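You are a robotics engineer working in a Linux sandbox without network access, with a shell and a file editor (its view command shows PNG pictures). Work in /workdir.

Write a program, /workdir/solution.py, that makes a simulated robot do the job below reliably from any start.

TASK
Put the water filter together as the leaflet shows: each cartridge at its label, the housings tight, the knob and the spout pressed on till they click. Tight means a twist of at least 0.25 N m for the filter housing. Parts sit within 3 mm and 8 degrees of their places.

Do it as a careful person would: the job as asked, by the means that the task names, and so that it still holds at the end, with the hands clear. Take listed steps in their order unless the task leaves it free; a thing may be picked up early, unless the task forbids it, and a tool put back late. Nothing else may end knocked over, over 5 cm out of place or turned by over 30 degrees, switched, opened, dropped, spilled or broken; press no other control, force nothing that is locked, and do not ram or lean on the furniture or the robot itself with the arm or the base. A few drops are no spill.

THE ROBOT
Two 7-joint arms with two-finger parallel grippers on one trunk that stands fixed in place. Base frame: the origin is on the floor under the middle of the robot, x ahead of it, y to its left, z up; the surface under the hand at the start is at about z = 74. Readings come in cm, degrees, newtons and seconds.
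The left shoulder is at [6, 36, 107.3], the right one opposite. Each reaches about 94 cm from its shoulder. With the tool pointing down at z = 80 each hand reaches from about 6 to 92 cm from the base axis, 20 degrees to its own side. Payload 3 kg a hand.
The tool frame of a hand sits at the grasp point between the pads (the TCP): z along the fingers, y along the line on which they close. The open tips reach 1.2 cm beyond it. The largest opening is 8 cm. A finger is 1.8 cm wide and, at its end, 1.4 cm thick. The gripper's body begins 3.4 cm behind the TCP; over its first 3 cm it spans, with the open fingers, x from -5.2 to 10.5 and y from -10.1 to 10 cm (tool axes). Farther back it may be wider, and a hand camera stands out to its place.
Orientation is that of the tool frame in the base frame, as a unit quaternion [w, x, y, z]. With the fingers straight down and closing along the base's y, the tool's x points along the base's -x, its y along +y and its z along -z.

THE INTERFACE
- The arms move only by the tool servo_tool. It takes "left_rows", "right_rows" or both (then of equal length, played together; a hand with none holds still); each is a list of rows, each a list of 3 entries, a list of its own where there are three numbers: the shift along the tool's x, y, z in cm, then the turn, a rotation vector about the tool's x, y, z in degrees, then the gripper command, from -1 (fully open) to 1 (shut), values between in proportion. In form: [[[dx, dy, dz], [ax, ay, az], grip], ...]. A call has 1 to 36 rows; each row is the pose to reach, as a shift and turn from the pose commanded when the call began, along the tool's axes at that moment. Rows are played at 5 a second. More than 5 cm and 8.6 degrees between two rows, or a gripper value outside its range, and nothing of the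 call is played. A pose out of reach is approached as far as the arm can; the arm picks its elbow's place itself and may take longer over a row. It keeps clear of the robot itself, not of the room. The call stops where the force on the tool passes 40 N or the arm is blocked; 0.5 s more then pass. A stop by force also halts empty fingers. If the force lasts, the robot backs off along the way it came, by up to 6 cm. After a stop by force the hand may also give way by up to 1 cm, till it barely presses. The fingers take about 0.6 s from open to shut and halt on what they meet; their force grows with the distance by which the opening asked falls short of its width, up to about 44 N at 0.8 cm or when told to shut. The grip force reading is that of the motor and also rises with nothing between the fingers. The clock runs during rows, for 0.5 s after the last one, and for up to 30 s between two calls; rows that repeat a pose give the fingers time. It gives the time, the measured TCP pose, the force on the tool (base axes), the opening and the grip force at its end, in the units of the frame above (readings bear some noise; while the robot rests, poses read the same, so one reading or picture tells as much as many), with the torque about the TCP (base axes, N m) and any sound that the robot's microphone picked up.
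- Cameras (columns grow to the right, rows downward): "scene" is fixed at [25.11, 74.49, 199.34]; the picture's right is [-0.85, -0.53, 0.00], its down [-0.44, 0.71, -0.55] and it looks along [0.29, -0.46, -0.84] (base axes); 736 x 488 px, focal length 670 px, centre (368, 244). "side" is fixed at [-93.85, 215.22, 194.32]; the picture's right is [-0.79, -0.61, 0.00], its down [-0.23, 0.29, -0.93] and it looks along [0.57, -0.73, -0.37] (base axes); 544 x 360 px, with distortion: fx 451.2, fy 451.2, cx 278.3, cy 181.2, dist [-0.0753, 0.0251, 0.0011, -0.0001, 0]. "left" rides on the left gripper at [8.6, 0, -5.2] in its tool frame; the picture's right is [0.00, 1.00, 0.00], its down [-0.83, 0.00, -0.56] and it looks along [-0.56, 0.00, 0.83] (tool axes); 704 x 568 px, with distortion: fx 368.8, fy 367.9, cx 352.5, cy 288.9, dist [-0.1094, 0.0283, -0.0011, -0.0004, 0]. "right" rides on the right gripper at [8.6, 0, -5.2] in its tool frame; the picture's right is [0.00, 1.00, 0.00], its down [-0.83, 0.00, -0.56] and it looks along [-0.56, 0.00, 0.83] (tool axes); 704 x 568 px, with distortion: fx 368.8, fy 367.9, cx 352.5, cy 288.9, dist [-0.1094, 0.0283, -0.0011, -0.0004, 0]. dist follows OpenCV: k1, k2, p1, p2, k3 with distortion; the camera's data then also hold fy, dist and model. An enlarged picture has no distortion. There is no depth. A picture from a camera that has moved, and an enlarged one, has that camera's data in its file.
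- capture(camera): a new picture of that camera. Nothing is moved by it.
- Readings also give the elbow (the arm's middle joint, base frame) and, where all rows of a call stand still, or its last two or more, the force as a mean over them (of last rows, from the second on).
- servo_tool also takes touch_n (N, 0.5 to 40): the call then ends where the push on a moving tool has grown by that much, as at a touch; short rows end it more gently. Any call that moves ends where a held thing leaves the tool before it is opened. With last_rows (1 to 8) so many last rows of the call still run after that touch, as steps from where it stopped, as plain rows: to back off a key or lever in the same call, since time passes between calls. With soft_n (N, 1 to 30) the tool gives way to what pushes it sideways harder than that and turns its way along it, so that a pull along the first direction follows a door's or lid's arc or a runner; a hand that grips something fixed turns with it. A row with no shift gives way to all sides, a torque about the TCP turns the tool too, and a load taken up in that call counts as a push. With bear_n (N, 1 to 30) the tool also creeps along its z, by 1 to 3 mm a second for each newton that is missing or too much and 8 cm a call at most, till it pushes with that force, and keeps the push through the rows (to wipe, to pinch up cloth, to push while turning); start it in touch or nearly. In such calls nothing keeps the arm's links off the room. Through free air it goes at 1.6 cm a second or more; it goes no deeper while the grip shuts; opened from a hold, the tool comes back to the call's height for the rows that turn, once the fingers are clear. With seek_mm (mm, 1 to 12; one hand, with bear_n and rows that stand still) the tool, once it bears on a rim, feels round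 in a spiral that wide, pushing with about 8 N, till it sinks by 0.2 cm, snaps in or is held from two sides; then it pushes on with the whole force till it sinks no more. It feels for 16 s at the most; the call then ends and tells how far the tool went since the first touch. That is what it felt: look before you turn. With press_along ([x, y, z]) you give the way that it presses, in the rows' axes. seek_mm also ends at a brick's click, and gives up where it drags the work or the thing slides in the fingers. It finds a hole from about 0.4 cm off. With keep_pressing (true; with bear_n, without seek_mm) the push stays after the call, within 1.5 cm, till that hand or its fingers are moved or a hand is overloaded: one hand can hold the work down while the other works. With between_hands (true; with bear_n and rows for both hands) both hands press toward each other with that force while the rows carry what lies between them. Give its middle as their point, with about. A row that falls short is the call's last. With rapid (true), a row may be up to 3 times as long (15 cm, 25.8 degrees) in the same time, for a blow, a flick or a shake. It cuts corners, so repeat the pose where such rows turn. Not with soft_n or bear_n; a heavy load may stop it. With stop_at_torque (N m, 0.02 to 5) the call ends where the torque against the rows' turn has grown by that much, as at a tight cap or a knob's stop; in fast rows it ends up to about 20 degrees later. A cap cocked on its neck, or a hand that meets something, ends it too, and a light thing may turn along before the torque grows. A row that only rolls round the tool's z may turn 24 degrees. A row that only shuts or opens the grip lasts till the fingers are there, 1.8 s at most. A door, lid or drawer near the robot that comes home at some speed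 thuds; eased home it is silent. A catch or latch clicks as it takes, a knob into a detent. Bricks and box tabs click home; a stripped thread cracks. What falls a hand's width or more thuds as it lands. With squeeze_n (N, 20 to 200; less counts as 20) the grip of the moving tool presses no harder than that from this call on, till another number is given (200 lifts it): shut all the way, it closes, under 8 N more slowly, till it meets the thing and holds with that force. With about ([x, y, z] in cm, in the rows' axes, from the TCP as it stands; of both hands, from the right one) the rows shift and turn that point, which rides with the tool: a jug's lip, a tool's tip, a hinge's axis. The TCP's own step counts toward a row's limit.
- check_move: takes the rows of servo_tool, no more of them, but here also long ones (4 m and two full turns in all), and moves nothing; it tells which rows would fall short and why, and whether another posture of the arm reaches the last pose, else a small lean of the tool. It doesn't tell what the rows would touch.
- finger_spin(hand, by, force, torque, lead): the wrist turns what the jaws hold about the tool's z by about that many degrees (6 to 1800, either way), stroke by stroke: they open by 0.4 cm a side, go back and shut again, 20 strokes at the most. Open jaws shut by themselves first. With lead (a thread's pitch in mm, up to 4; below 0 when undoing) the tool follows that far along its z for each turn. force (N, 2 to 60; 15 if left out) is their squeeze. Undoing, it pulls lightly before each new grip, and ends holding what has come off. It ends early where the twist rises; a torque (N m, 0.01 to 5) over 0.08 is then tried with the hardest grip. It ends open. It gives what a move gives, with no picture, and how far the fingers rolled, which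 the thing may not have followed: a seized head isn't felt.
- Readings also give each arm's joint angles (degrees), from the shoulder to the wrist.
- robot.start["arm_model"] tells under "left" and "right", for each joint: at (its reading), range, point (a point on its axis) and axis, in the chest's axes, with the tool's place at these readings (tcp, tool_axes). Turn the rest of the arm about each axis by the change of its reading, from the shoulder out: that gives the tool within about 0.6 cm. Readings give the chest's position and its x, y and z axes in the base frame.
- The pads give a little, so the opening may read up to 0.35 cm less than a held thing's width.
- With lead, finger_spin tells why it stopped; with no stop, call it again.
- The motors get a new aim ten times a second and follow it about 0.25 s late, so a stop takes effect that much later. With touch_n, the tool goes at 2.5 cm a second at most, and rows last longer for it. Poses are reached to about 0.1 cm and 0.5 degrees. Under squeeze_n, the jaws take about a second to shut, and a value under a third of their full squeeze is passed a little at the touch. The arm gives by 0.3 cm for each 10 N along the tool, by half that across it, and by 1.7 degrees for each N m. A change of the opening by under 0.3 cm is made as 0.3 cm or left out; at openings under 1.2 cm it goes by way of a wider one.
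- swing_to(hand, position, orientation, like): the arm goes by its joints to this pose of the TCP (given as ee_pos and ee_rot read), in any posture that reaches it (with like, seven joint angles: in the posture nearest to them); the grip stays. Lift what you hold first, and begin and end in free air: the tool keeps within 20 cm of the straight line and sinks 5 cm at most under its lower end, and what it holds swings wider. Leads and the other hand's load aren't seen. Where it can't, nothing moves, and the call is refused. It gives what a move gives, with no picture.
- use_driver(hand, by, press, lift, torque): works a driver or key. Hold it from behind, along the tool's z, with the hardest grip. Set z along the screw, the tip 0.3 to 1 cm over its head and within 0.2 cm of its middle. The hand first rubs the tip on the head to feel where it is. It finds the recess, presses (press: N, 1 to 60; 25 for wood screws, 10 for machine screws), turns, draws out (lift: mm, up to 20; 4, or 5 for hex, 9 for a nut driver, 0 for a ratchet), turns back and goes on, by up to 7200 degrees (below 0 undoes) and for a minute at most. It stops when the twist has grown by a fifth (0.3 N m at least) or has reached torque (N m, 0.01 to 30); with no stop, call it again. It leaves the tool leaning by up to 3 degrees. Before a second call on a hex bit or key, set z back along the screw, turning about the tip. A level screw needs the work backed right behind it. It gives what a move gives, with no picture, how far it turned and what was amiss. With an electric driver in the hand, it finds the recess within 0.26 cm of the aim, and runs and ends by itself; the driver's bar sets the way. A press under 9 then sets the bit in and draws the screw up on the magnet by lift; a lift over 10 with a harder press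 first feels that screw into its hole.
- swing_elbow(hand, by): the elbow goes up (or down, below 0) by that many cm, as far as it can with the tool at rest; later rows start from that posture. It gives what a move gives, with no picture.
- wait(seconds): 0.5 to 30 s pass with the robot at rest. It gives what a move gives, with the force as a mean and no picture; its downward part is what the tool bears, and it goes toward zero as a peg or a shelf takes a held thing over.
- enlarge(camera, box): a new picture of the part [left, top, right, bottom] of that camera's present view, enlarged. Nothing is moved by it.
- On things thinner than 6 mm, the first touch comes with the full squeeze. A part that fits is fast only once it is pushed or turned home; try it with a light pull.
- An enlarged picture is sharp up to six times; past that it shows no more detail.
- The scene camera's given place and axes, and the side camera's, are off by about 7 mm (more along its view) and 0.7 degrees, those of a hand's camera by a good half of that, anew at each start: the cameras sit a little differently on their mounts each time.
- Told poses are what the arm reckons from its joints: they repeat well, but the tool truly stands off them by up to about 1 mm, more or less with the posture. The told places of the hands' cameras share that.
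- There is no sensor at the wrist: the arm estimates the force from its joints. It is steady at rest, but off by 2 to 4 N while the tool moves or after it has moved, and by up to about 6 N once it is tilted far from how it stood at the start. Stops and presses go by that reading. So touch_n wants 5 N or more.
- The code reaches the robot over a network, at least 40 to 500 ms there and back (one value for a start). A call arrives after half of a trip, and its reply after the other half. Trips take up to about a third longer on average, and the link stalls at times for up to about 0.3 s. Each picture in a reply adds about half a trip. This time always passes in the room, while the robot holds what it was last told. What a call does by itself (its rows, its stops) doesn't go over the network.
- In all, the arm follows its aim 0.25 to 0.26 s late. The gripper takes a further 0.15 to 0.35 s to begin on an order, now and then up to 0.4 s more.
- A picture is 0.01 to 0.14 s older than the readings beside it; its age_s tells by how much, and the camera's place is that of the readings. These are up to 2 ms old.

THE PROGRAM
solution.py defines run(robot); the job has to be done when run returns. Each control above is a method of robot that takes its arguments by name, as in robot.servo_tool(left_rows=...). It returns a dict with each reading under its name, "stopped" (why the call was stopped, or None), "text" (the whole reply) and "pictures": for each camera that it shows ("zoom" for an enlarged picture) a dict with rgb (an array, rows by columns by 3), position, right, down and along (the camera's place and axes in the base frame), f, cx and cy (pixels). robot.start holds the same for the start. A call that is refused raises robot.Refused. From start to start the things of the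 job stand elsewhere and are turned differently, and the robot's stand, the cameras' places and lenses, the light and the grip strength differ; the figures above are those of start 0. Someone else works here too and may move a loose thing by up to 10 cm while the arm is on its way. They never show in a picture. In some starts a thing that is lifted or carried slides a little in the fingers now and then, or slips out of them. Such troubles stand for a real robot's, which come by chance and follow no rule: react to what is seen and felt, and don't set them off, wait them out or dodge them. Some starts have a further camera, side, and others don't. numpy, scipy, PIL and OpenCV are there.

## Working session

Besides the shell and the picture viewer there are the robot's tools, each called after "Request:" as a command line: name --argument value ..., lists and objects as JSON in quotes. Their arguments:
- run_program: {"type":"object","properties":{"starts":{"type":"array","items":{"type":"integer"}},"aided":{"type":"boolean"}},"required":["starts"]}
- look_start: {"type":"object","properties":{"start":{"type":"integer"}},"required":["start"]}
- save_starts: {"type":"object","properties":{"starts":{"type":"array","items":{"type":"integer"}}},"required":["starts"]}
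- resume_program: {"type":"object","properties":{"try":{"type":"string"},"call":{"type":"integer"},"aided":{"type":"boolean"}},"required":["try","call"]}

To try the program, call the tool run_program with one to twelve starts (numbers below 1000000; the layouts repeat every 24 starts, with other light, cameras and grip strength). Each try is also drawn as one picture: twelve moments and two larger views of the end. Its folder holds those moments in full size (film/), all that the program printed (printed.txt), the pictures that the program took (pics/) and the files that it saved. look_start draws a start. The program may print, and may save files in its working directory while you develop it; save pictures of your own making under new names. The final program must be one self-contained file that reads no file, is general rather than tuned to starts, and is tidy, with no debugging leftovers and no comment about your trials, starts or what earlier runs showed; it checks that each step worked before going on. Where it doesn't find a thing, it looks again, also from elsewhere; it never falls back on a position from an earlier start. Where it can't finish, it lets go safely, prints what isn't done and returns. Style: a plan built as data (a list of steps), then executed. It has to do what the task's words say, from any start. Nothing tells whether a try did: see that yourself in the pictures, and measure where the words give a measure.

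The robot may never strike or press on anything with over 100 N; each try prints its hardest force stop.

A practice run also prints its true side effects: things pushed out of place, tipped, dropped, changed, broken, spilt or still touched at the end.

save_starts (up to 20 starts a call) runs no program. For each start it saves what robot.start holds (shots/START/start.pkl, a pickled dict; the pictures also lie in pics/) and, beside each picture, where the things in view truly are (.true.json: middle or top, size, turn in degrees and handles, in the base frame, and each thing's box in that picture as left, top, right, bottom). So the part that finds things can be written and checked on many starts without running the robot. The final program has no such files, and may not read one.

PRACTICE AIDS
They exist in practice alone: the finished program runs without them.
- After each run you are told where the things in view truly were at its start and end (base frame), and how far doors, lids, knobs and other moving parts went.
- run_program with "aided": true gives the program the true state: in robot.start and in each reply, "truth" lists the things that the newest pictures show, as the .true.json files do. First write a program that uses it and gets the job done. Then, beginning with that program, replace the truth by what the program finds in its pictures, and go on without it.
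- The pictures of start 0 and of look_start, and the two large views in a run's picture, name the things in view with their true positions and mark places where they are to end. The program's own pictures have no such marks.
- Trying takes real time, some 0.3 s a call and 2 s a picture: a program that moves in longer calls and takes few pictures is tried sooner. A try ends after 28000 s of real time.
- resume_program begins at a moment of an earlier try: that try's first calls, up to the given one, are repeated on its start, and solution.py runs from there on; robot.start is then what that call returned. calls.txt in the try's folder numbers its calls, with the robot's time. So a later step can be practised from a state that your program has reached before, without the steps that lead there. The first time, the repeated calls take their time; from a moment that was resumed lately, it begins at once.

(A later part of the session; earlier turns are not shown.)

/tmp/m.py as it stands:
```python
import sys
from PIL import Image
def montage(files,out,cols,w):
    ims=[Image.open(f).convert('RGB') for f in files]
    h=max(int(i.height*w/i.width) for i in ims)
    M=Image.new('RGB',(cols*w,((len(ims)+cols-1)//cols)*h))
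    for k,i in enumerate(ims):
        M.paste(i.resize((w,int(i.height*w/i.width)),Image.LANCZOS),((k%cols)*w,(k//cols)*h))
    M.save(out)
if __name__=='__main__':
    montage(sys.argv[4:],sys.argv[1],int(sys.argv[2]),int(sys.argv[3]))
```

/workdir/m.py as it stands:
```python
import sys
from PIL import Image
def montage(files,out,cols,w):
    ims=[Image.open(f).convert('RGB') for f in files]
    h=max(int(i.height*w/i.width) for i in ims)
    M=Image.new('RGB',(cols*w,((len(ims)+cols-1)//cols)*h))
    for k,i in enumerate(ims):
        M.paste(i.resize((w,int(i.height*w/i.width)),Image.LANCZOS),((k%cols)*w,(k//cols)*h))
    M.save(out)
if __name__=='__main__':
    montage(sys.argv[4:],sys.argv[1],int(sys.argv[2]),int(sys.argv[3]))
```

View /workdir/runs/021_start27/film.png

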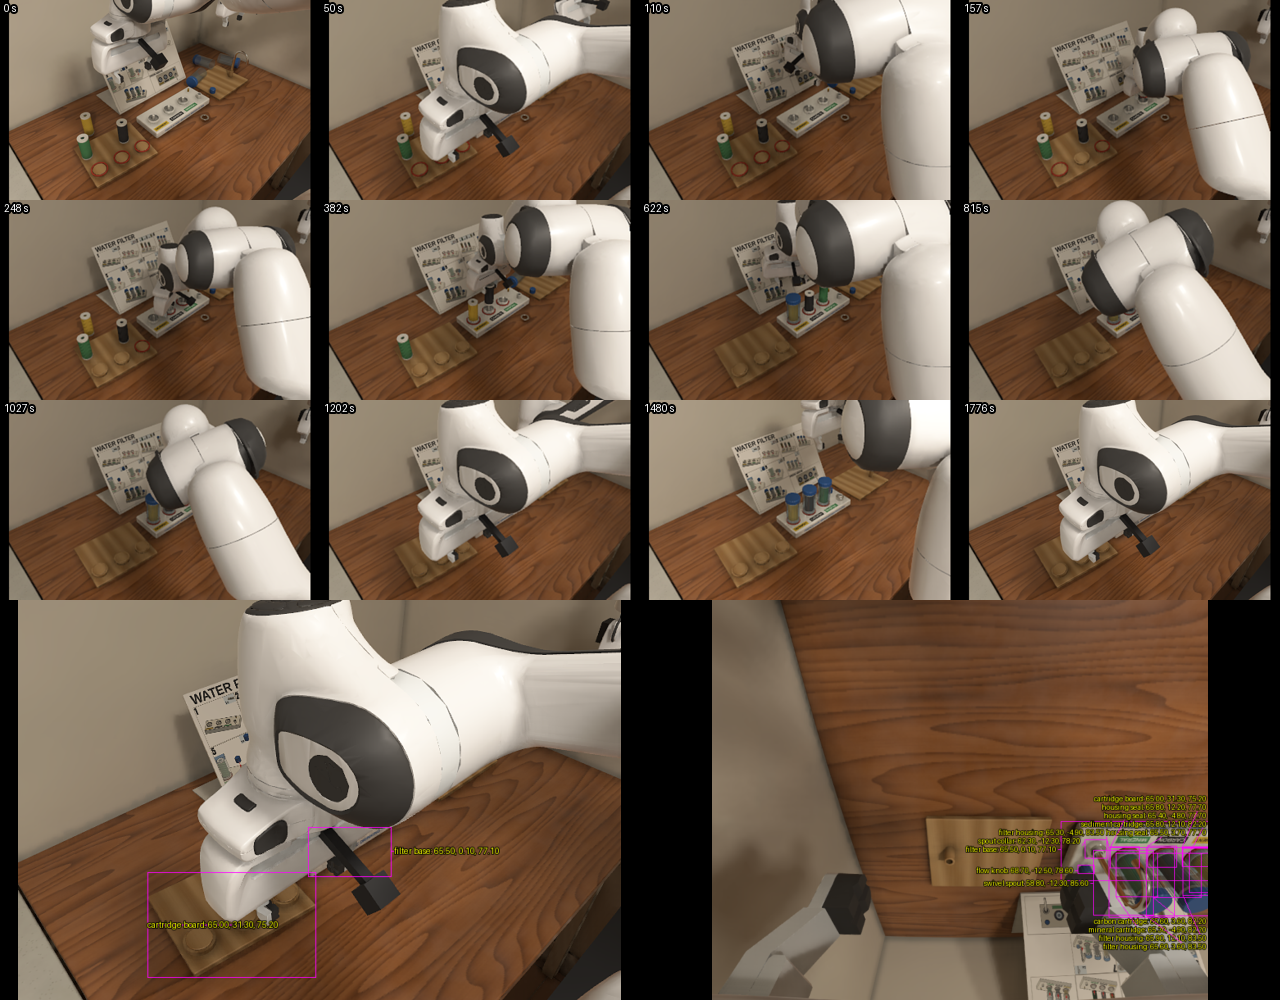

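```bash
cd /workdir && python3 m.py v/a.png 3 640 runs/021_start27/d0665_confirm_spout.jpg runs/021_start27/d0676_see_held_spout.jpg runs/021_start27/d1064_see_held_spout.jpg runs/021_start27/d1076_check_seat_spout.jpg runs/021_start27/d1079_check_seat_spout.jpg $(ls runs/021_start28/*see_held_spout* | sed -n 3p); grep "see_held spout\|confirm spout\|track_base base \[[0-9]*\] " runs/021_start28/log.txt | tail -22 | cut -c1-200
```

```text
  363 c238    fit track_base base [238] share 0.90 moved [ 0.08 -0.   -0.  ] [-0.   -0.   -0.08] at [66.59 -1.18 77.5 ] TRUE d [ 0.01 -0.02 -0.4 ] tilt 0 yaw -85.0 yaw -85.5
  410 c269    fit track_base base [269] share 0.93 moved [-0.05 -0.01  0.  ] [ 0.    0.   -0.06] at [66.56 -1.18 77.5 ] TRUE d [ 0.04 -0.02 -0.4 ] tilt 0 yaw -85.0 yaw -85.5
  457 c304    fit track_base base [304] share 0.90 moved [ 0.01 -0.02  0.  ] [-0.   -0.   -0.03] at [66.57 -1.18 77.5 ] TRUE d [ 0.03 -0.02 -0.4 ] tilt 0 yaw -85.0 yaw -85.5
  503 c336    fit track_base base [336] share 0.93 moved [ 0.    0.01 -0.  ] [-0.   -0.    0.02] at [66.56 -1.18 77.5 ] TRUE d [ 0.04 -0.02 -0.4 ] tilt 0 yaw -85.0 yaw -85.5
  548 c364    fit track_base base [364] share 0.93 moved [-0.01  0.02 -0.  ] [-0. -0.  0.] at [66.56 -1.14 77.5 ] TRUE d [ 0.04 -0.06 -0.4 ] tilt 0 yaw -85.0 yaw -85.5
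  642 c425    fit track_base base [425] share 0.93 moved [-0.03 -0.03 -0.  ] [-0.  -0.  -0.1] at [66.55 -1.18 77.5 ] TRUE d [ 0.05 -0.02 -0.4 ] tilt 0 yaw -85.0 yaw -85.5
  698 c457    fit track_base base [457] share 0.94 moved [-0.09 -0.02 -0.  ] [ 0.   -0.   -0.24] at [66.49 -1.18 77.5 ] TRUE d [ 0.11 -0.02 -0.4 ] tilt 0 yaw -85.0 yaw -85.7
  961 c574    fit track_base base [574] share 0.94 moved [ 0.03  0.   -0.  ] [-0.   -0.   -0.06] at [66.48 -1.18 77.5 ] TRUE d [ 0.02 -0.02 -0.4 ] tilt 0 yaw -86.0 yaw -85.8
 1180 c665    fit track_base base [665] share 0.94 moved [ 0.    0.02 -0.  ] [-0. -0.  0.] at [66.39 -1.12 77.5 ] TRUE d [ 0.01 -0.08 -0.4 ] tilt 0 yaw -86.0 yaw -86.4
 1304 c700    fit track_base base [700] share 0.87 moved [ 0.04 -0.01  0.  ] [-0.    0.   -0.23] at [66.49 -1.08 77.5 ] TRUE d [-0.09 -0.02 -0.4 ] tilt 0 yaw -88.0 yaw -88.1
 1354 c731    fit track_base base [731] share 0.77 moved [-0.02 -0.    0.  ] [-0.    0.    0.04] at [66.46 -1.1  77.5 ] TRUE d [-0.06  0.   -0.4 ] tilt 0 yaw -88.0 yaw -88.0
 1384 c752    fit confirm spout [752] share 0.41 moved [0.11 0.11 0.  ] [0.   0.   0.27] at [ 66.14 -39.96  83.27] TRUE d [-0.05  0.02  0.01] tilt 1 yaw -88.0 yaw -87.5
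 1401 c763    fit see_held spout [763] share 0.25 moved [-0.05 -0.02  0.14] [-0.   -0.63 -0.  ] at [ 64.19 -13.64  89.1 ] TRUE d [-0.09 -0.05  0.22] tilt 1 yaw -88.0 yaw -88.2
 1478 c819    fit confirm spout [819] share 0.40 moved [0.11 0.05 0.  ] [-0.    0.   -0.32] at [ 66.13 -39.95  83.17] TRUE d [-0.13  0.01  0.07] tilt 1 yaw -91.0 yaw -90.7
 1493 c828    fit see_held spout [828] share 0.24 moved [ 0.11 -0.02  0.03] [-0.   -0.01 -0.  ] at [ 63.95 -13.72  89.31] TRUE d [ 0.05 -0.06  0.12] tilt 1 yaw -88.0 yaw -88.1
 1622 c926    fit confirm spout [926] share 0.44 moved [0.21 0.05 0.  ] [0.   0.   0.64] at [ 66.1  -39.94  82.94] TRUE d [-0.1  -0.11  0.3 ] tilt 1 yaw -92.0 yaw -90.8
 1636 c934    fit see_held spout [934] share 0.22 moved [-0.16 -0.02 -0.01] [-0.    1.64 -0.  ] at [ 64.13 -13.75  89.29] TRUE d [-0.24 -0.09  0.2 ] tilt 0 yaw -86.0 yaw -87.4
 1714 c990    fit confirm spout [990] share 0.45 moved [ 0.1   0.01 -0.  ] [-0.   -0.   -0.74] at [ 65.98 -40.1   82.95] TRUE d [-0.08  0.03  0.24] tilt 1 yaw -89.0 yaw -89.5
 1728 c998    fit see_held spout [998] share 0.21 moved [0.08 0.02 0.1 ] [ 0.   -2.13  0.  ] at [ 63.91 -13.61  89.24] TRUE d [0.08 0.08 0.58] tilt 1 yaw -88.0 yaw -87.3
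 1862 c1098   fit confirm spout [1098] share 0.45 moved [ 0.2   0.04 -0.  ] [-0.    0.   -0.81] at [ 65.99 -39.91  83.23] TRUE d [-0.09 -0.14  0.02] tilt 1 yaw -94.0 yaw -92.3
 1875 c1106   fit see_held spout [1106] share 0.23 moved [-0.09 -0.02  0.11] [-0.    0.35 -0.  ] at [ 64.36 -13.6   89.26] TRUE d [-0.16 -0.15  0.23] tilt 1 yaw -87.0 yaw -87.6
```

View /workdir/v/a.png

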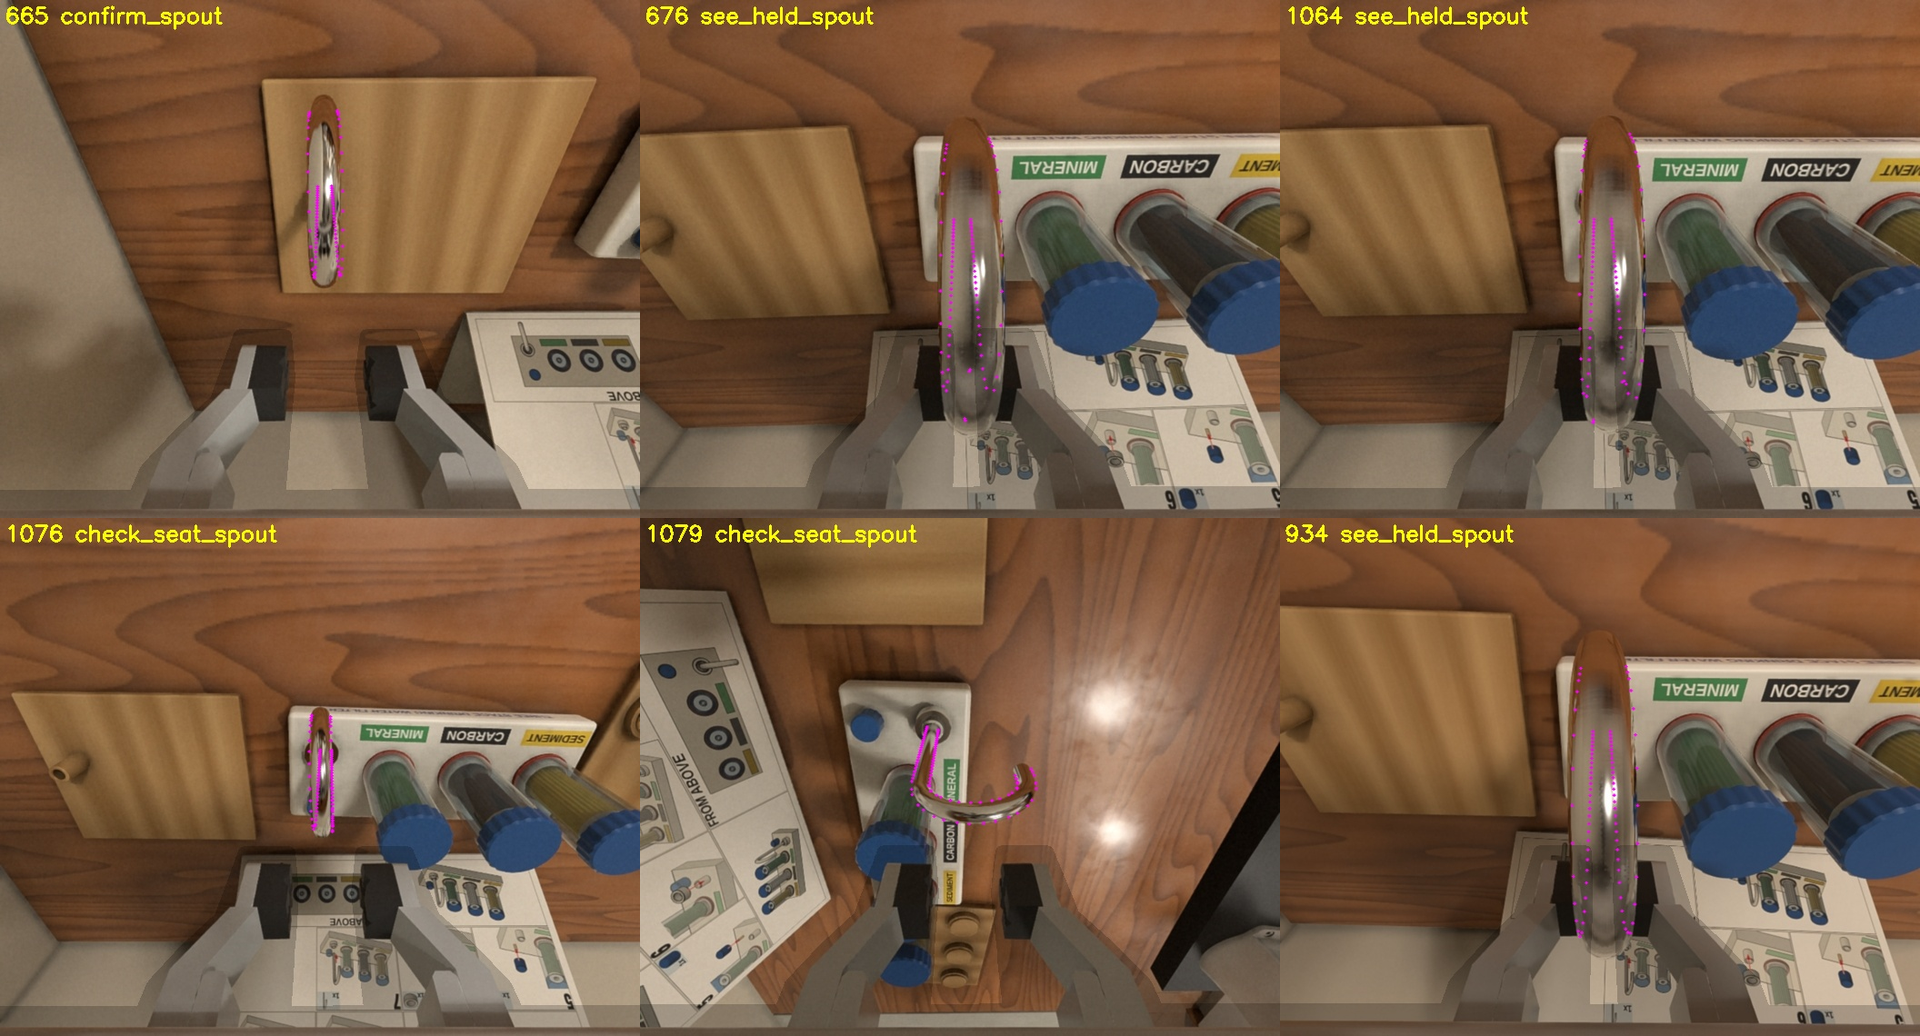

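```bash
cd /workdir && for s in 24 27 28 30; do echo == $s; grep "see_held" runs/021_start$s/log.txt | grep -v spout | sed 's/fit see_held //; s/ at \[[^]]*\]//; s/ yaw.*//' | cut -c1-150; done
```

```text
== 24
  136 c97     seal [97] share 0.67 moved [ 0.06 -0.02 -0.01] [ 0.    0.54 -0.  ] TRUE d [0.21 0.1  0.03] tilt 0
  141 c100    seal [100] share 0.12 moved [-0.14 -0.   -0.19] [ 0.    0.22 -0.  ] TRUE d [-7.38 28.44 -5.93] tilt 0
  280 c185    seal [185] share 0.70 moved [ 0.04 -0.02 -0.01] [ 0.    0.31 -0.  ] TRUE d [ 0.13  0.04 -0.05] tilt 0
  286 c188    seal [188] share 0.73 moved [-0.07 -0.02  0.07] [ 0.   -0.31 -0.  ] TRUE d [0.09 0.11 0.08] tilt 0
  334 c223    seal [223] share 0.25 moved [0.23 0.   0.19] [-0.    3.64  0.  ] TRUE d [ 0.21  0.23 -2.3 ] tilt 0
  434 c290    seal [290] share 0.04 moved [0.09 0.   0.18] [ 0.    0.59 -0.  ] TRUE d [ 0.18  0.25 -2.3 ] tilt 0
  580 c391    seal [391] share 0.63 moved [-0.18 -0.01  0.14] [-0.   -2.02 -0.  ] TRUE d [ 0.03 -0.06  0.14] tilt 0
  584 c394    seal [394] share 0.65 moved [ 0.25 -0.02  0.27] [0.   1.81 0.  ] TRUE d [0.24 0.18 0.01] tilt 1
== 27
  148 c108    seal [108] share 0.74 moved [-0.01 -0.02  0.01] [ 0.   -0.37  0.  ] TRUE d [-0.08 -0.06  0.02] tilt 0
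  154 c111    seal [111] share 0.73 moved [-0.01 -0.    0.04] [ 0.  -0.1  0. ] TRUE d [-0.1  -0.03  0.01] tilt 0
  235 c160    seal [160] share 0.73 moved [-0.   -0.01  0.03] [ 0.  -0.3  0. ] TRUE d [-0.01 -0.05  0.01] tilt 0
  240 c163    seal [163] share 0.73 moved [-0.02 -0.   -0.  ] [-0.   -0.11 -0.  ] TRUE d [-0.11 -0.12  0.05] tilt 0
  290 c204    seal [204] share 0.72 moved [-0.09 -0.01 -0.01] [-0.   -0.38 -0.  ] TRUE d [-0.06 -0.07  0.07] tilt 0
  293 c207    seal [207] share 0.74 moved [ 0.03 -0.    0.02] [-0.   -0.08 -0.  ] TRUE d [-0.09 -0.08 -0.01] tilt 1
  337 c240    sediment cartridge [240] share 0.80 moved [-0.05 -0.05  0.05] [-0.    0.61  0.  ] TRUE d [-0.13 -0.02  0.06] tilt 0
  382 c270    carbon cartridge [270] share 0.81 moved [-0.13 -0.04  0.02] [-0.    0.49  0.  ] TRUE d [-0.12 -0.07  0.06] tilt 0
  431 c304    mineral cartridge [304] share 0.82 moved [-0.03 -0.03  0.04] [-0.   0.3  0. ] TRUE d [-0.14 -0.08  0.03] tilt 0
  494 c345    housing [345] share 0.61 moved [ 0.03 -0.02  0.08] [ 0.    0.74 -0.  ] TRUE d [-0.01 -0.01  0.01] tilt 1
  537 c375    housing [375] share 0.63 moved [-0.12  0.02 -0.01] [-0.    0.17  0.  ] TRUE d [-0.12 -0.07  0.01] tilt 0
  669 c413    housing [413] share 0.55 moved [-0.08 -0.    0.1 ] [-0.    2.22 -0.  ] TRUE d [ 0.01 -0.11  0.14] tilt 91
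  715 c444    housing [444] share 0.61 moved [-0.03  0.02  0.09] [-0.   -0.04  0.  ] TRUE d [-0.03 -0.04 -0.04] tilt 0
  761 c478    housing [478] share 0.66 moved [-0.09 -0.01 -0.03] [-0.    0.18 -0.  ] TRUE d [-0.13 -0.08  0.03] tilt 0
  895 c517    housing [517] share 0.72 moved [0.04 0.04 0.13] [0.   2.15 0.  ] TRUE d [0.03 0.11 0.12] tilt 89
  935 c544    housing [544] share 0.58 moved [0.04 0.02 0.04] [ 0.   -0.66  0.  ] TRUE d [0.04 0.26 0.04] tilt 3
  974 c571    housing [571] share 0.71 moved [-0.05 -0.01 -0.  ] [ 0.    0.25 -0.  ] TRUE d [-0.09 -0.09  0.04] tilt 0
 1096 c604    knob [604] share 0.73 moved [-0.01  0.   -0.03] [ 0.   -0.56  0.  ] TRUE d [ 0.04  0.01 -0.01] tilt 0
 1152 c640    collar [640] share 0.61 moved [-0.03 -0.01  0.04] [-0.    2.33  0.  ] TRUE d [-0.04 -0.06 -0.01] tilt 0
== 28
  160 c107    seal [107] share 0.73 moved [-0.06  0.02  0.04] [-0.   -0.31  0.  ] TRUE d [-0.08  0.02  0.06] tilt 0
  166 c110    seal [110] share 0.12 moved [ 0.14 -0.    0.24] [ 0.    2.68 -0.  ] TRUE d [-4.13 27.73 -5.45] tilt 0
  355 c234    seal [234] share 0.65 moved [0.1  0.01 0.09] [ 0.    0.46 -0.  ] TRUE d [ 0.02 -0.15 -0.1 ] tilt 9
  363 c238    seal [238] share 0.73 moved [-0.14  0.01  0.04] [ 0.   -0.07 -0.  ] TRUE d [ 0.08  0.03 -0.04] tilt 1
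  404 c265    seal [265] share 0.60 moved [ 0.   -0.   -0.05] [ 0.    0.34 -0.  ] TRUE d [-0.03  0.07  0.01] tilt 2
  410 c269    seal [269] share 0.60 moved [-0.   -0.   -0.01] [ 0.    0.14 -0.  ] TRUE d [-0.07 -0.05  0.07] tilt 2
  454 c301    seal [301] share 0.73 moved [-0.08  0.01 -0.02] [ 0.   -0.15 -0.  ] TRUE d [-0.05 -0.01  0.01] tilt 1
  457 c304    seal [304] share 0.73 moved [ 0.05  0.   -0.02] [ 0.    0.31 -0.  ] TRUE d [ 0.03 -0.02 -0.03] tilt 1
  503 c336    sediment cartridge [336] share 0.85 moved [-0.09  0.06  0.1 ] [-0.    0.66  0.  ] TRUE d [-0.08 -0.06  0.08] tilt 0
  548 c364    mineral cartridge [364] share 0.83 moved [-0.11  0.08  0.07] [-0.    0.49  0.  ] TRUE d [-0.09 -0.06  0.05] tilt 0
  602 c398    carbon cartridge [398] share 0.81 moved [-0.02  0.01 -0.07] [0.  0.4 0. ] TRUE d [ 0.01 -0.1  -0.01] tilt 179
  642 c425    carbon cartridge [425] share 0.85 moved [-0.1   0.04  0.08] [ 0.    0.38 -0.  ] TRUE d [-0.07 -0.13  0.05] tilt 180
  698 c457    housing [457] share 0.68 moved [-0.08  0.01  0.02] [ 0.   -0.03 -0.  ] TRUE d [-0.03 -0.01  0.08] tilt 0
  917 c546    housing [546] share 0.74 moved [-0.05  0.02  0.08] [0.   0.57 0.  ] TRUE d [-0.    0.    0.01] tilt 1
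  961 c574    housing [574] share 0.65 moved [-0.1   0.03  0.02] [ 0.    0.03 -0.  ] TRUE d [-0.14 -0.08  0.05] tilt 0
 1090 c607    housing [607] share 0.75 moved [ 0.1 -0.   0.1] [-0.    0.85  0.  ] TRUE d [0.04 0.04 0.03] tilt 89
 1143 c642    housing [642] share 0.35 moved [0.05 0.03 0.06] [-0.    0.08  0.  ] TRUE d [ 0.07 -0.02  0.  ] tilt 1
 1180 c665    housing [665] share 0.67 moved [-0.17  0.02  0.03] [-0.   -0.04  0.  ] TRUE d [-0.15 -0.04  0.04] tilt 0
 1304 c700    knob [700] share 0.73 moved [-0.04 -0.    0.04] [ 0.  -0.6  0. ] TRUE d [ 0.04 -0.02  0.08] tilt 0
 1354 c731    collar [731] share 0.57 moved [0.08 0.   0.13] [-0.   -2.43  0.  ] TRUE d [0.   0.04 0.16] tilt 0
== 30
  156 c101    seal [101] share 0.73 moved [-0.14 -0.02  0.02] [ 0.   -0.87  0.  ] TRUE d [-0.15 -0.03  0.06] tilt 0
  163 c104    seal [104] share 0.73 moved [-0.03 -0.02  0.05] [ 0.   -0.14  0.  ] TRUE d [-0.12  0.04  0.11] tilt 1
  219 c138    seal [138] share 0.73 moved [-0.16 -0.02  0.05] [ 0.   -1.14  0.  ] TRUE d [-0.14  0.04  0.08] tilt 0
  224 c141    seal [141] share 0.09 moved [0.22 0.   0.34] [-0.    2.95  0.  ] TRUE d [-0.33 -8.51 -4.05] tilt 0
  329 c203    seal [203] share 0.60 moved [-0.2  -0.01  0.06] [ 0.   -1.52  0.  ] TRUE d [-0.18  0.07  0.16] tilt 1
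  334 c206    seal [206] share 0.67 moved [ 0.01 -0.01 -0.03] [ 0.   -0.05  0.  ] TRUE d [-0.16  0.1   0.09] tilt 2
  383 c237    ? [237] share 0.63 moved [-0.08 -0.02 -0.01] [-0.   1.8 -0. ]  
  758 c480    sediment cartridge [480] share 0.77 moved [-0.1  -0.06  0.04] [0.   0.36 0.  ] TRUE d [-0.12  0.02  0.07] tilt 0
  806 c510    carbon cartridge [510] share 0.77 moved [-0.14 -0.06  0.05] [-0.    0.19  0.  ] TRUE d [-0.07  0.1   0.07] tilt 0
  861 c544    mineral cartridge [544] share 0.82 moved [ 0.08 -0.02  0.18] [-0.   3.6 -0. ] TRUE d [0.05 0.25 0.03] tilt 0
  901 c570    mineral cartridge [570] share 0.81 moved [-0.07 -0.06  0.03] [-0.    0.18  0.  ] TRUE d [-0.05  0.04  0.03] tilt 0
  954 c600    housing [600] share 0.53 moved [-0.02 -0.   -0.01] [ 0.   -0.29  0.  ] TRUE d [-0.    0.05  0.02] tilt 0
 1084 c633    housing [633] share 0.64 moved [-0.15  0.    0.  ] [-0.   -0.56 -0.  ] TRUE d [-0.1  -0.02  0.06] tilt 0
 1234 c672    housing [672] share 0.59 moved [-0.01 -0.03 -0.01] [ 0.   -1.25 -0.  ] TRUE d [0.03 0.04 0.02] tilt 1
 1281 c700    housing [700] share 0.61 moved [-0.07 -0.05 -0.04] [ 0.    0.12 -0.  ] TRUE d [-0.03  0.04 -0.07] tilt 0
 1483 c788    knob [788] share 0.72 moved [ 0.01 -0.01 -0.05] [ 0.   -0.82  0.  ] TRUE d [ 0.03  0.02 -0.03] tilt 0
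 1543 c823    collar [823] share 0.57 moved [-0.01 -0.01  0.07] [-0.    2.72  0.  ] TRUE d [-0.08 -0.01  0.03] tilt 0
```

```bash
cd /workdir && for s in 24 28 30 27; do echo == $s; awk '/===== cartridge/{exit} 1' runs/021_start$s/log.txt | grep "squeeze_n\|wait\|see_held\|!!!\|left the tool\|check_seat\|move \|'touch_n': 7" | sed 's/fit see_held //; s/ at \[[^]]*\]//; s/ yaw.*//; s/ F \[[^]]*\]//; s/servo l //; s/{.squeeze_n.: 200}/G/; s/wait l {.seconds.: 0.5}/W/; s/moved.*TRUE/TRUE/' | awk '/ G /{printf " G%s/%s", $(NF-2), $NF; next} / W /{printf ">%s", $NF; next} /move /{if(m++%2==0)next} {print ""; printf "%s", substr($0,1,125)}' | grep -v "touch_n.: 7} \[[^]]*\] w 6" ; echo; done
```

```text
== 24

  111 c82     move fit 3 left seal [62.47 36.38 76.3 ] cost 7.5 pick[tw 14 lean 0] put[tw 6 lean 0] [69.09 -0.44 79.05] 0.2s
  136 c97     seal [97] share 0.67 TRUE d [0.21 0.1  0.03] tilt 0
  141 c100    seal [100] share 0.12 TRUE d [-7.38 28.44 -5.93] tilt 0
  141 c100  !!! seal round neck 3: the seal is not seen in the fingers
  221 c151    move fit 3 left seal [63.21 44.86 76.3 ] cost 7.5 pick[tw -7 lean 0] put[tw 6 lean 0] [69.04 -0.44 79.05] 0.3s
  280 c185    seal [185] share 0.70 TRUE d [ 0.13  0.04 -0.05] tilt 0
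  286 c188    seal [188] share 0.73 TRUE d [0.09 0.11 0.08] tilt 0
  289 c190       {'touch_n': 7} [68.94 -0.51 79.06] w 5.79 gf 0.1 
  300 c198    fit check_seat seal [195, 198] share 0.85 TRUE d [0.1  0.1  0.17] tilt 0
  309 c204    move fit 2 left seal [61.68 27.94 76.3 ] cost 7.9 pick[tw 52 lean 0] put[tw -16 lean 0] [68.11  8.04 79.05] 0.3
  334 c223    seal [223] share 0.25 TRUE d [ 0.21  0.23 -2.3 ] tilt 0
  334 c223  !!! seal round neck 2: the seal is not seen in the fingers
  413 c275    move fit 2 left seal [61.76 27.8  76.3 ] cost 8.0 pick[tw 52 lean 0] put[tw -16 lean 0] [68.11  7.99 79.05] 0.2
  434 c290    seal [290] share 0.04 TRUE d [ 0.18  0.25 -2.3 ] tilt 0
  434 c290  !!! seal round neck 2: the seal is not seen in the fingers
  516 c342    move fit 2 left seal [61.76 27.78 76.3 ] cost 8.0 pick[tw 52 lean 0] put[tw 28 lean 0] [68.11  8.01 79.05] 0.2s
  580 c391    seal [391] share 0.63 TRUE d [ 0.03 -0.06  0.14] tilt 0
  584 c394    seal [394] share 0.65 TRUE d [0.24 0.18 0.01] tilt 1
  591 c399       {'touch_n': 7} [68.16  8.06 79.5 ] w 5.69 gf 0.4 
  600 c408    fit check_seat seal [404, 408] share 0.88 TRUE d [0.05 0.19 0.16] tilt 0
  600 c408  !!! seal round neck 1: no part for it can be taken
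  650 c451  !!! seal round neck 1: no part for it can be taken
  711 c493  !!! seal round neck 1: no part for it can be taken
  773 c536  !!! seal round neck 1: no part for it can be taken
  835 c579  !!! seal round neck 1: no part for it can be taken
  835 c579  !!! Not done: seal round neck 1; cartridge at label 1; cartridge at label 2; cartridge at label 3; housing tight 

== 28

  122 c86     move fit 3 left seal [62.41 38.57 76.3 ] cost 7.5 pick[tw 0 lean 0] put[tw 4 lean 0] [66.93 -6.16 79.05] 0.3s
  160 c107    seal [107] share 0.73 TRUE d [-0.08  0.02  0.06] tilt 0
  166 c110    seal [110] share 0.12 TRUE d [-4.13 27.73 -5.45] tilt 0
  166 c110  !!! seal round neck 3: the seal is not seen in the fingers
  248 c164    move fit 3 left seal [62.47 37.97 76.3 ] cost 8.5 pick[tw -89 lean 2] put[tw 19 lean 9] [66.91 -6.16 79.05] 0.3
  248 c165  !!! seal round neck 3: the left hand has no free way to [62. 38. 83.]
  336 c219    move fit 3 left seal [62.49 37.95 76.31] cost 8.5 pick[tw -82 lean 2] put[tw 19 lean 9] [66.92 -6.16 79.05] 0.2
  355 c234    seal [234] share 0.65 TRUE d [ 0.02 -0.15 -0.1 ] tilt 9
  363 c238    seal [238] share 0.73 TRUE d [ 0.08  0.03 -0.04] tilt 1
  367 c240       {'touch_n': 7} [66.92 -6.23 79.14] w 5.73 gf 1.6 
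  379 c249    fit check_seat seal [246, 249] share 0.87 TRUE d [-0.08 -0.06  0.11] tilt 0
  390 c255    move fit 2 left seal [62.43 30.06 76.3 ] cost 7.7 pick[tw 7 lean 0] put[tw 27 lean 0] [66.33  2.32 79.05] 0.2s
  404 c265    seal [265] share 0.60 TRUE d [-0.03  0.07  0.01] tilt 2
  410 c269    seal [269] share 0.60 TRUE d [-0.07 -0.05  0.07] tilt 2
  418 c274       {'touch_n': 7} [66.28  2.3  79.02] w 5.73 gf 0.3 
  428 c283    fit check_seat seal [279, 283] share 0.88 TRUE d [ 0.01 -0.06  0.08] tilt 0
  437 c289    move fit 1 left seal [62.4  21.55 76.3 ] cost 7.9 pick[tw -14 lean 0] put[tw 4 lean 0] [65.6  10.81 79.05] 0.3s
  454 c301    seal [301] share 0.73 TRUE d [-0.05 -0.01  0.01] tilt 1
  457 c304    seal [304] share 0.73 TRUE d [ 0.03 -0.02 -0.03] tilt 1
  464 c309       {'touch_n': 7} [65.53 10.8  78.95] w 5.73 gf 0.0 
  475 c318    fit check_seat seal [314, 318] share 0.88 TRUE d [-0.04 -0.05  0.08] tilt 0

== 30

  125 c86     move fit 3 left seal [62.7  41.18 76.3 ] cost 7.5 pick[tw -7 lean 0] put[tw -3 lean 0] [67.62 -5.1  79.05] 0.3s
  156 c101    seal [101] share 0.73 TRUE d [-0.15 -0.03  0.06] tilt 0
  163 c104    seal [104] share 0.73 TRUE d [-0.12  0.04  0.11] tilt 1
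  169 c108       {'touch_n': 7} [67.58 -5.02 79.16] w 5.79 gf 0.2 
  183 c117    fit check_seat seal [113, 117] share 0.81 TRUE d [ 0.02  0.13 -0.04] tilt 0
  193 c123    move fit 2 left seal [60.56 24.3  76.3 ] cost 7.6 pick[tw -7 lean 0] put[tw -26 lean 0] [68.21  3.42 79.05] 0.5
  219 c138    seal [138] share 0.73 TRUE d [-0.14  0.04  0.08] tilt 0
  224 c141    seal [141] share 0.09 TRUE d [-0.33 -8.51 -4.05] tilt 0
  224 c141  !!! seal round neck 2: the seal is not seen in the fingers
  309 c193    move fit 2 left seal [61.65 32.74 76.3 ] cost 8.1 pick[tw -30 lean 0] put[tw -26 lean 0] [68.19  3.38 79.05] 0.
  329 c203    seal [203] share 0.60 TRUE d [-0.18  0.07  0.16] tilt 1
  334 c206    seal [206] share 0.67 TRUE d [-0.16  0.1   0.09] tilt 2
  338 c208       {'touch_n': 7} [68.06  3.54 79.07] w 5.79 gf 0.0 
  349 c216    fit check_seat seal [213, 216] share 0.85 TRUE d [0.04 0.07 0.  ] tilt 0
  359 c222    move fit 1 left seal [64.12 14.27 77.7 ] cost 17.5 pick[tw 0 lean 0] put[tw 11 lean 0] [68.74 11.87 79.72] 0.2s
  377 c232       {'squeeze_n': 20} [64.18 14.26 78.8 ] w 2.58 gf 19.6 >19.7
  383 c237    ? [237] share 0.63 moved [-0.08 -0.02 -0.01] [-0.   1.8 -0. ]  
  390 c242       {'touch_n': 7} [68.74 11.94 80.49] w 2.17 gf 0.2 stopped in row 8 (left hand): the held thing left the tool;
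  401 c251    fit check_seat seal [247, 251] share 0.13 TRUE d [ 0.   -1.24  0.75] tilt 19
  401 c251  !!! seal round neck 1: the seal does not sit at its place
  486 c303    move mend 1 left seal [68.78 10.27 78.54] cost 26.9 pick[tw -52 lean 0] put[tw -52 lean 0] [68.75 11.85 78.85] 
  510 c320    fit check_seat seal [316, 320] share 0.29 TRUE d [-0.04 -0.11  0.61] tilt 18
  510 c320  !!! seal round neck 1: the seal does not sit at its place
  594 c373    move mend 1 left seal [68.95 11.34 78.5 ] cost 1.1 pick[tw 22 lean 0] put[tw 22 lean 0] [68.73 11.85 78.85] 0.1
  621 c392    fit check_seat seal [388, 392] share 0.57 TRUE d [-0.07  0.07  0.21] tilt 15
  621 c392  !!! seal round neck 1: the seal does not sit at its place
  701 c443    move mend 1 left seal [68.8  11.71 78.37] cost 0.8 pick[tw 22 lean 0] put[tw 22 lean 0] [68.75 11.85 78.85] 0.1
  729 c463    fit check_seat seal [458, 463] share 0.45 TRUE d [-0.05  0.03  0.45] tilt 15

== 27

  118 c87     move fit 3 left seal [60.04 31.89 76.3 ] cost 7.8 pick[tw 0 lean 0] put[tw 0 lean 0] [65.73 -4.93 79.05] 0.3s
  148 c108    seal [108] share 0.74 TRUE d [-0.08 -0.06  0.02] tilt 0
  154 c111    seal [111] share 0.73 TRUE d [-0.1  -0.03  0.01] tilt 0
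  159 c115       {'touch_n': 7} [65.75 -4.89 79.17] w 5.77 gf 0.0 
  171 c124    fit check_seat seal [120, 124] share 0.88 TRUE d [-0.05 -0.1   0.05] tilt 0
  180 c130    move fit 2 left seal [60.96 40.34 76.3 ] cost 8.0 pick[tw 37 lean 0] put[tw 22 lean 0] [65.84  3.55 79.05] 0.2s
  235 c160    seal [160] share 0.73 TRUE d [-0.01 -0.05  0.01] tilt 0
  240 c163    seal [163] share 0.73 TRUE d [-0.11 -0.12  0.05] tilt 0
  247 c168       {'touch_n': 7} [65.72  3.56 79.11] w 5.77 gf 0.6 
  256 c177    fit check_seat seal [173, 177] share 0.88 TRUE d [-0.02 -0.08  0.03] tilt 0
  265 c183    move fit 1 left seal [59.12 23.43 76.3 ] cost 8.3 pick[tw -22 lean 0] put[tw 22 lean 0] [65.81 12.05 79.05] 0.4
  290 c204    seal [204] share 0.72 TRUE d [-0.06 -0.07  0.07] tilt 0
  293 c207    seal [207] share 0.74 TRUE d [-0.09 -0.08 -0.01] tilt 1
  300 c212       {'touch_n': 7} [65.71 12.07 79.  ] w 5.73 gf 0.2 
  310 c221    fit check_seat seal [217, 221] share 0.88 TRUE d [-0.   -0.07  0.08] tilt 0
```

```bash
cd /workdir && for s in 24 28 30 27; do echo == $s; awk '/===== cartridge/{exit} 1' runs/021_start$s/log.txt | grep "squeeze_n\|wait\|see_held\|left the tool" | sed 's/ F \[[^]]*\]//; s/servo l //; s/{.squeeze_n.: 200}/G/; s/wait l {.seconds.: 0.5}/W/' | awk '/ G /{printf " %s/%s", $(NF-2), $NF; next} / W /{printf ">%s", $NF; next} /see_held/{printf " [seen %s]", $8; if ($8<0.3 || n++%2==1) {print ""; n=0}; next} {printf " LEFT"}'; echo; done; ls runs/021_start30/d0[2-4]*seal.jpg | tr '\n' ' '; head -c 1500 runs/021_start24/calls.txt | tail -c 300; grep -n "^ *9[5-9]\b\|^ *100\b" runs/021_start24/calls.txt | cut -c1-200
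```

```text
== 24
 5.8/0.0 5.79/2.3>1.8 5.79/0.4>0.7 [seen 0.67] [seen 0.12]
 5.79/0.5>0.3 5.79/0.2 5.79/2.7>2.0 5.79/0.3>0.3 5.69/26.9>26.6 5.79/0.4 5.79/0.1 5.79/2.6>1.7 5.79/0.3>0.5 [seen 0.70] [seen 0.73]
 5.79/0.0 5.79/0.1 5.69/0.4>0.4 [seen 0.25]
 5.79/0.1 5.79/0.0 5.69/0.0>0.4 [seen 0.04]
 5.79/0.1 5.79/0.1 5.69/0.1 5.69/0.1 5.69/0.0 5.69/0.1 5.69/0.0 5.69/0.1 5.68/2.5>2.8 5.69/0.6 5.69/0.0 5.68/2.5>2.9 5.69/0.3>0.4 [seen 0.63] [seen 0.65]

== 28
 5.79/0.1 5.79/2.6>2.2 5.79/0.4 5.79/0.4>0.5 [seen 0.73] [seen 0.12]
 5.79/0.1 5.73/0.7>1.1 [seen 0.65] [seen 0.73]
 5.73/0.4>0.8 [seen 0.60] [seen 0.60]
 5.73/0.3>0.4 [seen 0.73] [seen 0.73]

== 30
 5.79/0.1 5.78/2.9>3.3 5.79/0.7>0.6 [seen 0.73] [seen 0.73]
 5.79/0.2>0.3 5.79/0.0>0.4 [seen 0.73] [seen 0.09]
 5.79/0.1>0.6 [seen 0.60] [seen 0.67]
 LEFT>19.7 [seen 0.63] LEFT 5.91/0.0 5.91/0.0 5.91/0.1
== 27
 5.81/0.1 5.73/2.3>1.7 5.77/0.9>0.3 5.77/0.2>0.4 [seen 0.74] [seen 0.73]
 5.77/1.5>1.5 5.81/0.1 5.81/0.1>0.3 5.77/3.0>2.6 5.77/0.9>0.3 5.81/0.2 5.77/3.2>3.1 5.77/0.6>1.1 [seen 0.73] [seen 0.73]
 5.77/0.0 5.77/0.0 5.73/2.1>1.9 5.73/0.6>0.5 [seen 0.72] [seen 0.74]

runs/021_start30/d0203_see_held_seal.jpg runs/021_start30/d0206_see_held_seal.jpg runs/021_start30/d0213_check_seat_seal.jpg runs/021_start30/d0216_check_seat_seal.jpg runs/021_start30/d0225_confirm_seal.jpg runs/021_start30/d0247_check_seat_seal.jpg runs/021_start30/d0251_check_seat_seal.jpg runs/021_start30/d0306_confirm_seal.jpg runs/021_start30/d0316_check_seat_seal.jpg runs/021_start30/d0320_check_seat_seal.jpg runs/021_start30/d0376_confirm_seal.jpg runs/021_start30/d0388_check_seat_seal.jpg runs/021_start30/d0392_check_seat_seal.jpg runs/021_start30/d0446_confirm_seal.jpg runs/021_start30/d0458_check_seat_seal.jpg runs/021_start30/d0463_check_seat_seal.jpg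  enlarge
62 73.0 s check_move
63 75.7 s servo_tool
64 75.8 s enlarge
65 75.9 s check_move
66 79.5 s servo_tool
67 79.5 s enlarge
68 79.7 s check_move
69 81.9 s servo_tool
70 81.9 s enlarge
71 82.1 s check_move
72 84.1 s servo_tool
73 84.1 s enlarge
74 84.3 s check_move
75 87.4 s servo_tool
76 87.5 s95:95 134.0 s wait
96:96 135.9 s servo_tool
97:97 136.0 s enlarge
98:98 136.2 s check_move
99:99 141.0 s servo_tool
100:100 141.1 s enlarge
```

```bash
cd /workdir && grep "#### hold" runs/018_start26/log.txt | cut -c12-200; python3 m.py v/a.png 3 640 runs/021_start30/d0247_check_seat_seal.jpg runs/021_start30/d0320_check_seat_seal.jpg runs/021_start30/d0463_check_seat_seal.jpg
```

```text
 #### hold 0.25 cmd 5.80 5.81/0.1/0.3 5.81/0.0/0.3 5.81/0.0/0.9 5.81/0.0/0.9 5.81/0.1/0.9 5.81/0.0/0.9
 #### hold 0.25 cmd 5.78 5.81/0.2/0.2 5.81/0.1/0.2 5.81/0.1/0.3 5.81/0.3/0.3 5.81/0.2/0.3 5.81/0.1/0.3
 #### hold 0.25 cmd 5.79 5.77/1.3/0.2 5.77/0.4/0.2 5.77/0.9/0.8 5.77/0.9/0.8 5.77/1.7/0.8 5.77/1.3/0.8
 #### hold 0.25 cmd 5.77 5.81/0.5/0.2 5.81/0.4/0.2 5.81/0.2/0.2 5.81/0.2/0.2 5.81/0.3/0.2 5.81/0.6/0.2
 #### hold 0.25 cmd 5.78 5.81/0.1/0.2 5.81/0.7/0.2 5.81/0.0/1.0 5.81/0.1/0.9 5.81/0.0/0.9 5.81/0.0/0.9
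 #### hold 0.25 cmd 5.76 5.77/1.9/0.1 5.77/1.8/0.1 5.74/0.6/0.7 5.77/1.5/0.8 5.77/1.5/0.8 5.77/1.6/0.8
 #### hold 0.25 cmd 5.75 5.77/0.5/0.2 5.77/0.0/0.2 5.77/0.1/0.9 5.77/0.0/0.9 5.77/0.1/0.9 5.77/0.0/0.9
 #### hold 0.25 cmd 5.73 5.74/2.0/0.2 5.74/1.7/0.2 5.71/0.1/0.8 5.74/0.7/0.8 5.74/1.0/0.8 5.71/1.9/0.8
 #### hold 0.45 cmd 5.80 5.81/0.4/0.5 5.81/0.0/0.5 5.81/0.0/1.2 5.81/0.0/1.2 5.81/0.1/1.2 5.81/0.1/1.2
 #### hold 0.45 cmd 5.78 5.81/0.2/0.5 5.81/0.0/0.5 5.81/0.1/1.1 5.81/0.1/1.1 5.81/0.1/1.1 5.81/0.0/1.1
 #### hold 0.45 cmd 5.79 5.84/1.3/0.4 5.84/0.9/0.4 5.81/0.2/0.7 5.81/0.1/0.7 5.81/0.1/0.7 5.81/0.1/0.7
 #### hold 0.45 cmd 5.77 5.81/0.0/0.5 5.84/0.2/0.5 5.81/0.1/1.0 5.81/0.0/1.0 5.81/0.0/1.0 5.81/0.0/1.0
 #### hold 0.45 cmd 5.78 5.84/0.8/0.5 5.84/0.4/0.5 5.81/0.1/1.0 5.81/0.0/1.0 5.81/0.1/1.0 5.81/0.0/1.0
 #### hold 0.45 cmd 5.76 5.81/0.1/0.4 5.81/0.1/0.4 5.81/0.0/1.1 5.81/0.1/1.1 5.81/0.1/1.1 5.81/0.1/1.1
 #### hold 0.45 cmd 5.75 5.77/1.4/0.3 5.77/0.8/0.4 5.77/1.0/0.4 5.77/1.1/0.6 5.77/0.7/0.6 5.77/0.5/0.6
 #### hold 0.45 cmd 5.73 5.77/0.1/0.3 5.77/0.3/0.3 5.77/0.7/0.8 5.77/0.1/0.8 5.77/0.3/0.8 5.77/0.9/0.8
 #### hold 0.70 cmd 5.80 5.81/0.3/0.6 5.81/1.3/0.6 5.81/0.5/0.6 5.81/1.3/0.5 5.81/0.6/0.5 5.81/0.5/0.5
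 #### hold 0.70 cmd 5.78 5.81/0.8/0.7 5.81/0.6/0.7 5.81/0.1/0.9 5.81/0.5/0.9 5.81/0.2/0.9 5.81/0.3/0.9
 #### hold 0.70 cmd 5.79 5.81/0.1/0.6 5.81/0.1/0.6 5.81/0.0/1.4 5.81/0.0/1.4 5.81/0.1/1.4 5.81/0.0/1.4
 #### hold 0.70 cmd 5.77 5.81/0.5/0.7 5.81/0.5/0.7 5.81/0.1/1.3 5.81/0.0/1.3 5.81/0.1/1.3 5.81/0.0/1.3
 #### hold 0.70 cmd 5.78 5.81/0.5/0.7 5.81/0.6/0.7 5.81/0.0/1.0 5.81/0.4/0.9 5.81/0.5/0.9 5.81/0.2/0.9
 #### hold 0.70 cmd 5.76 5.77/0.9/0.7 5.77/1.0/0.7 5.77/1.6/0.7 5.77/1.4/0.7 5.77/0.9/0.7 5.77/1.7/0.6
 #### hold 0.70 cmd 5.75 5.81/0.6/0.6 5.81/0.4/0.6 5.77/0.2/1.0 5.77/0.2/1.0 5.77/0.5/1.0 5.77/0.0/1.0
 #### hold 0.70 cmd 5.73 5.77/2.1/0.6 5.77/2.1/0.6 5.74/0.9/0.7 5.71/0.1/1.3 5.71/0.7/1.3 5.71/0.6/1.3
```

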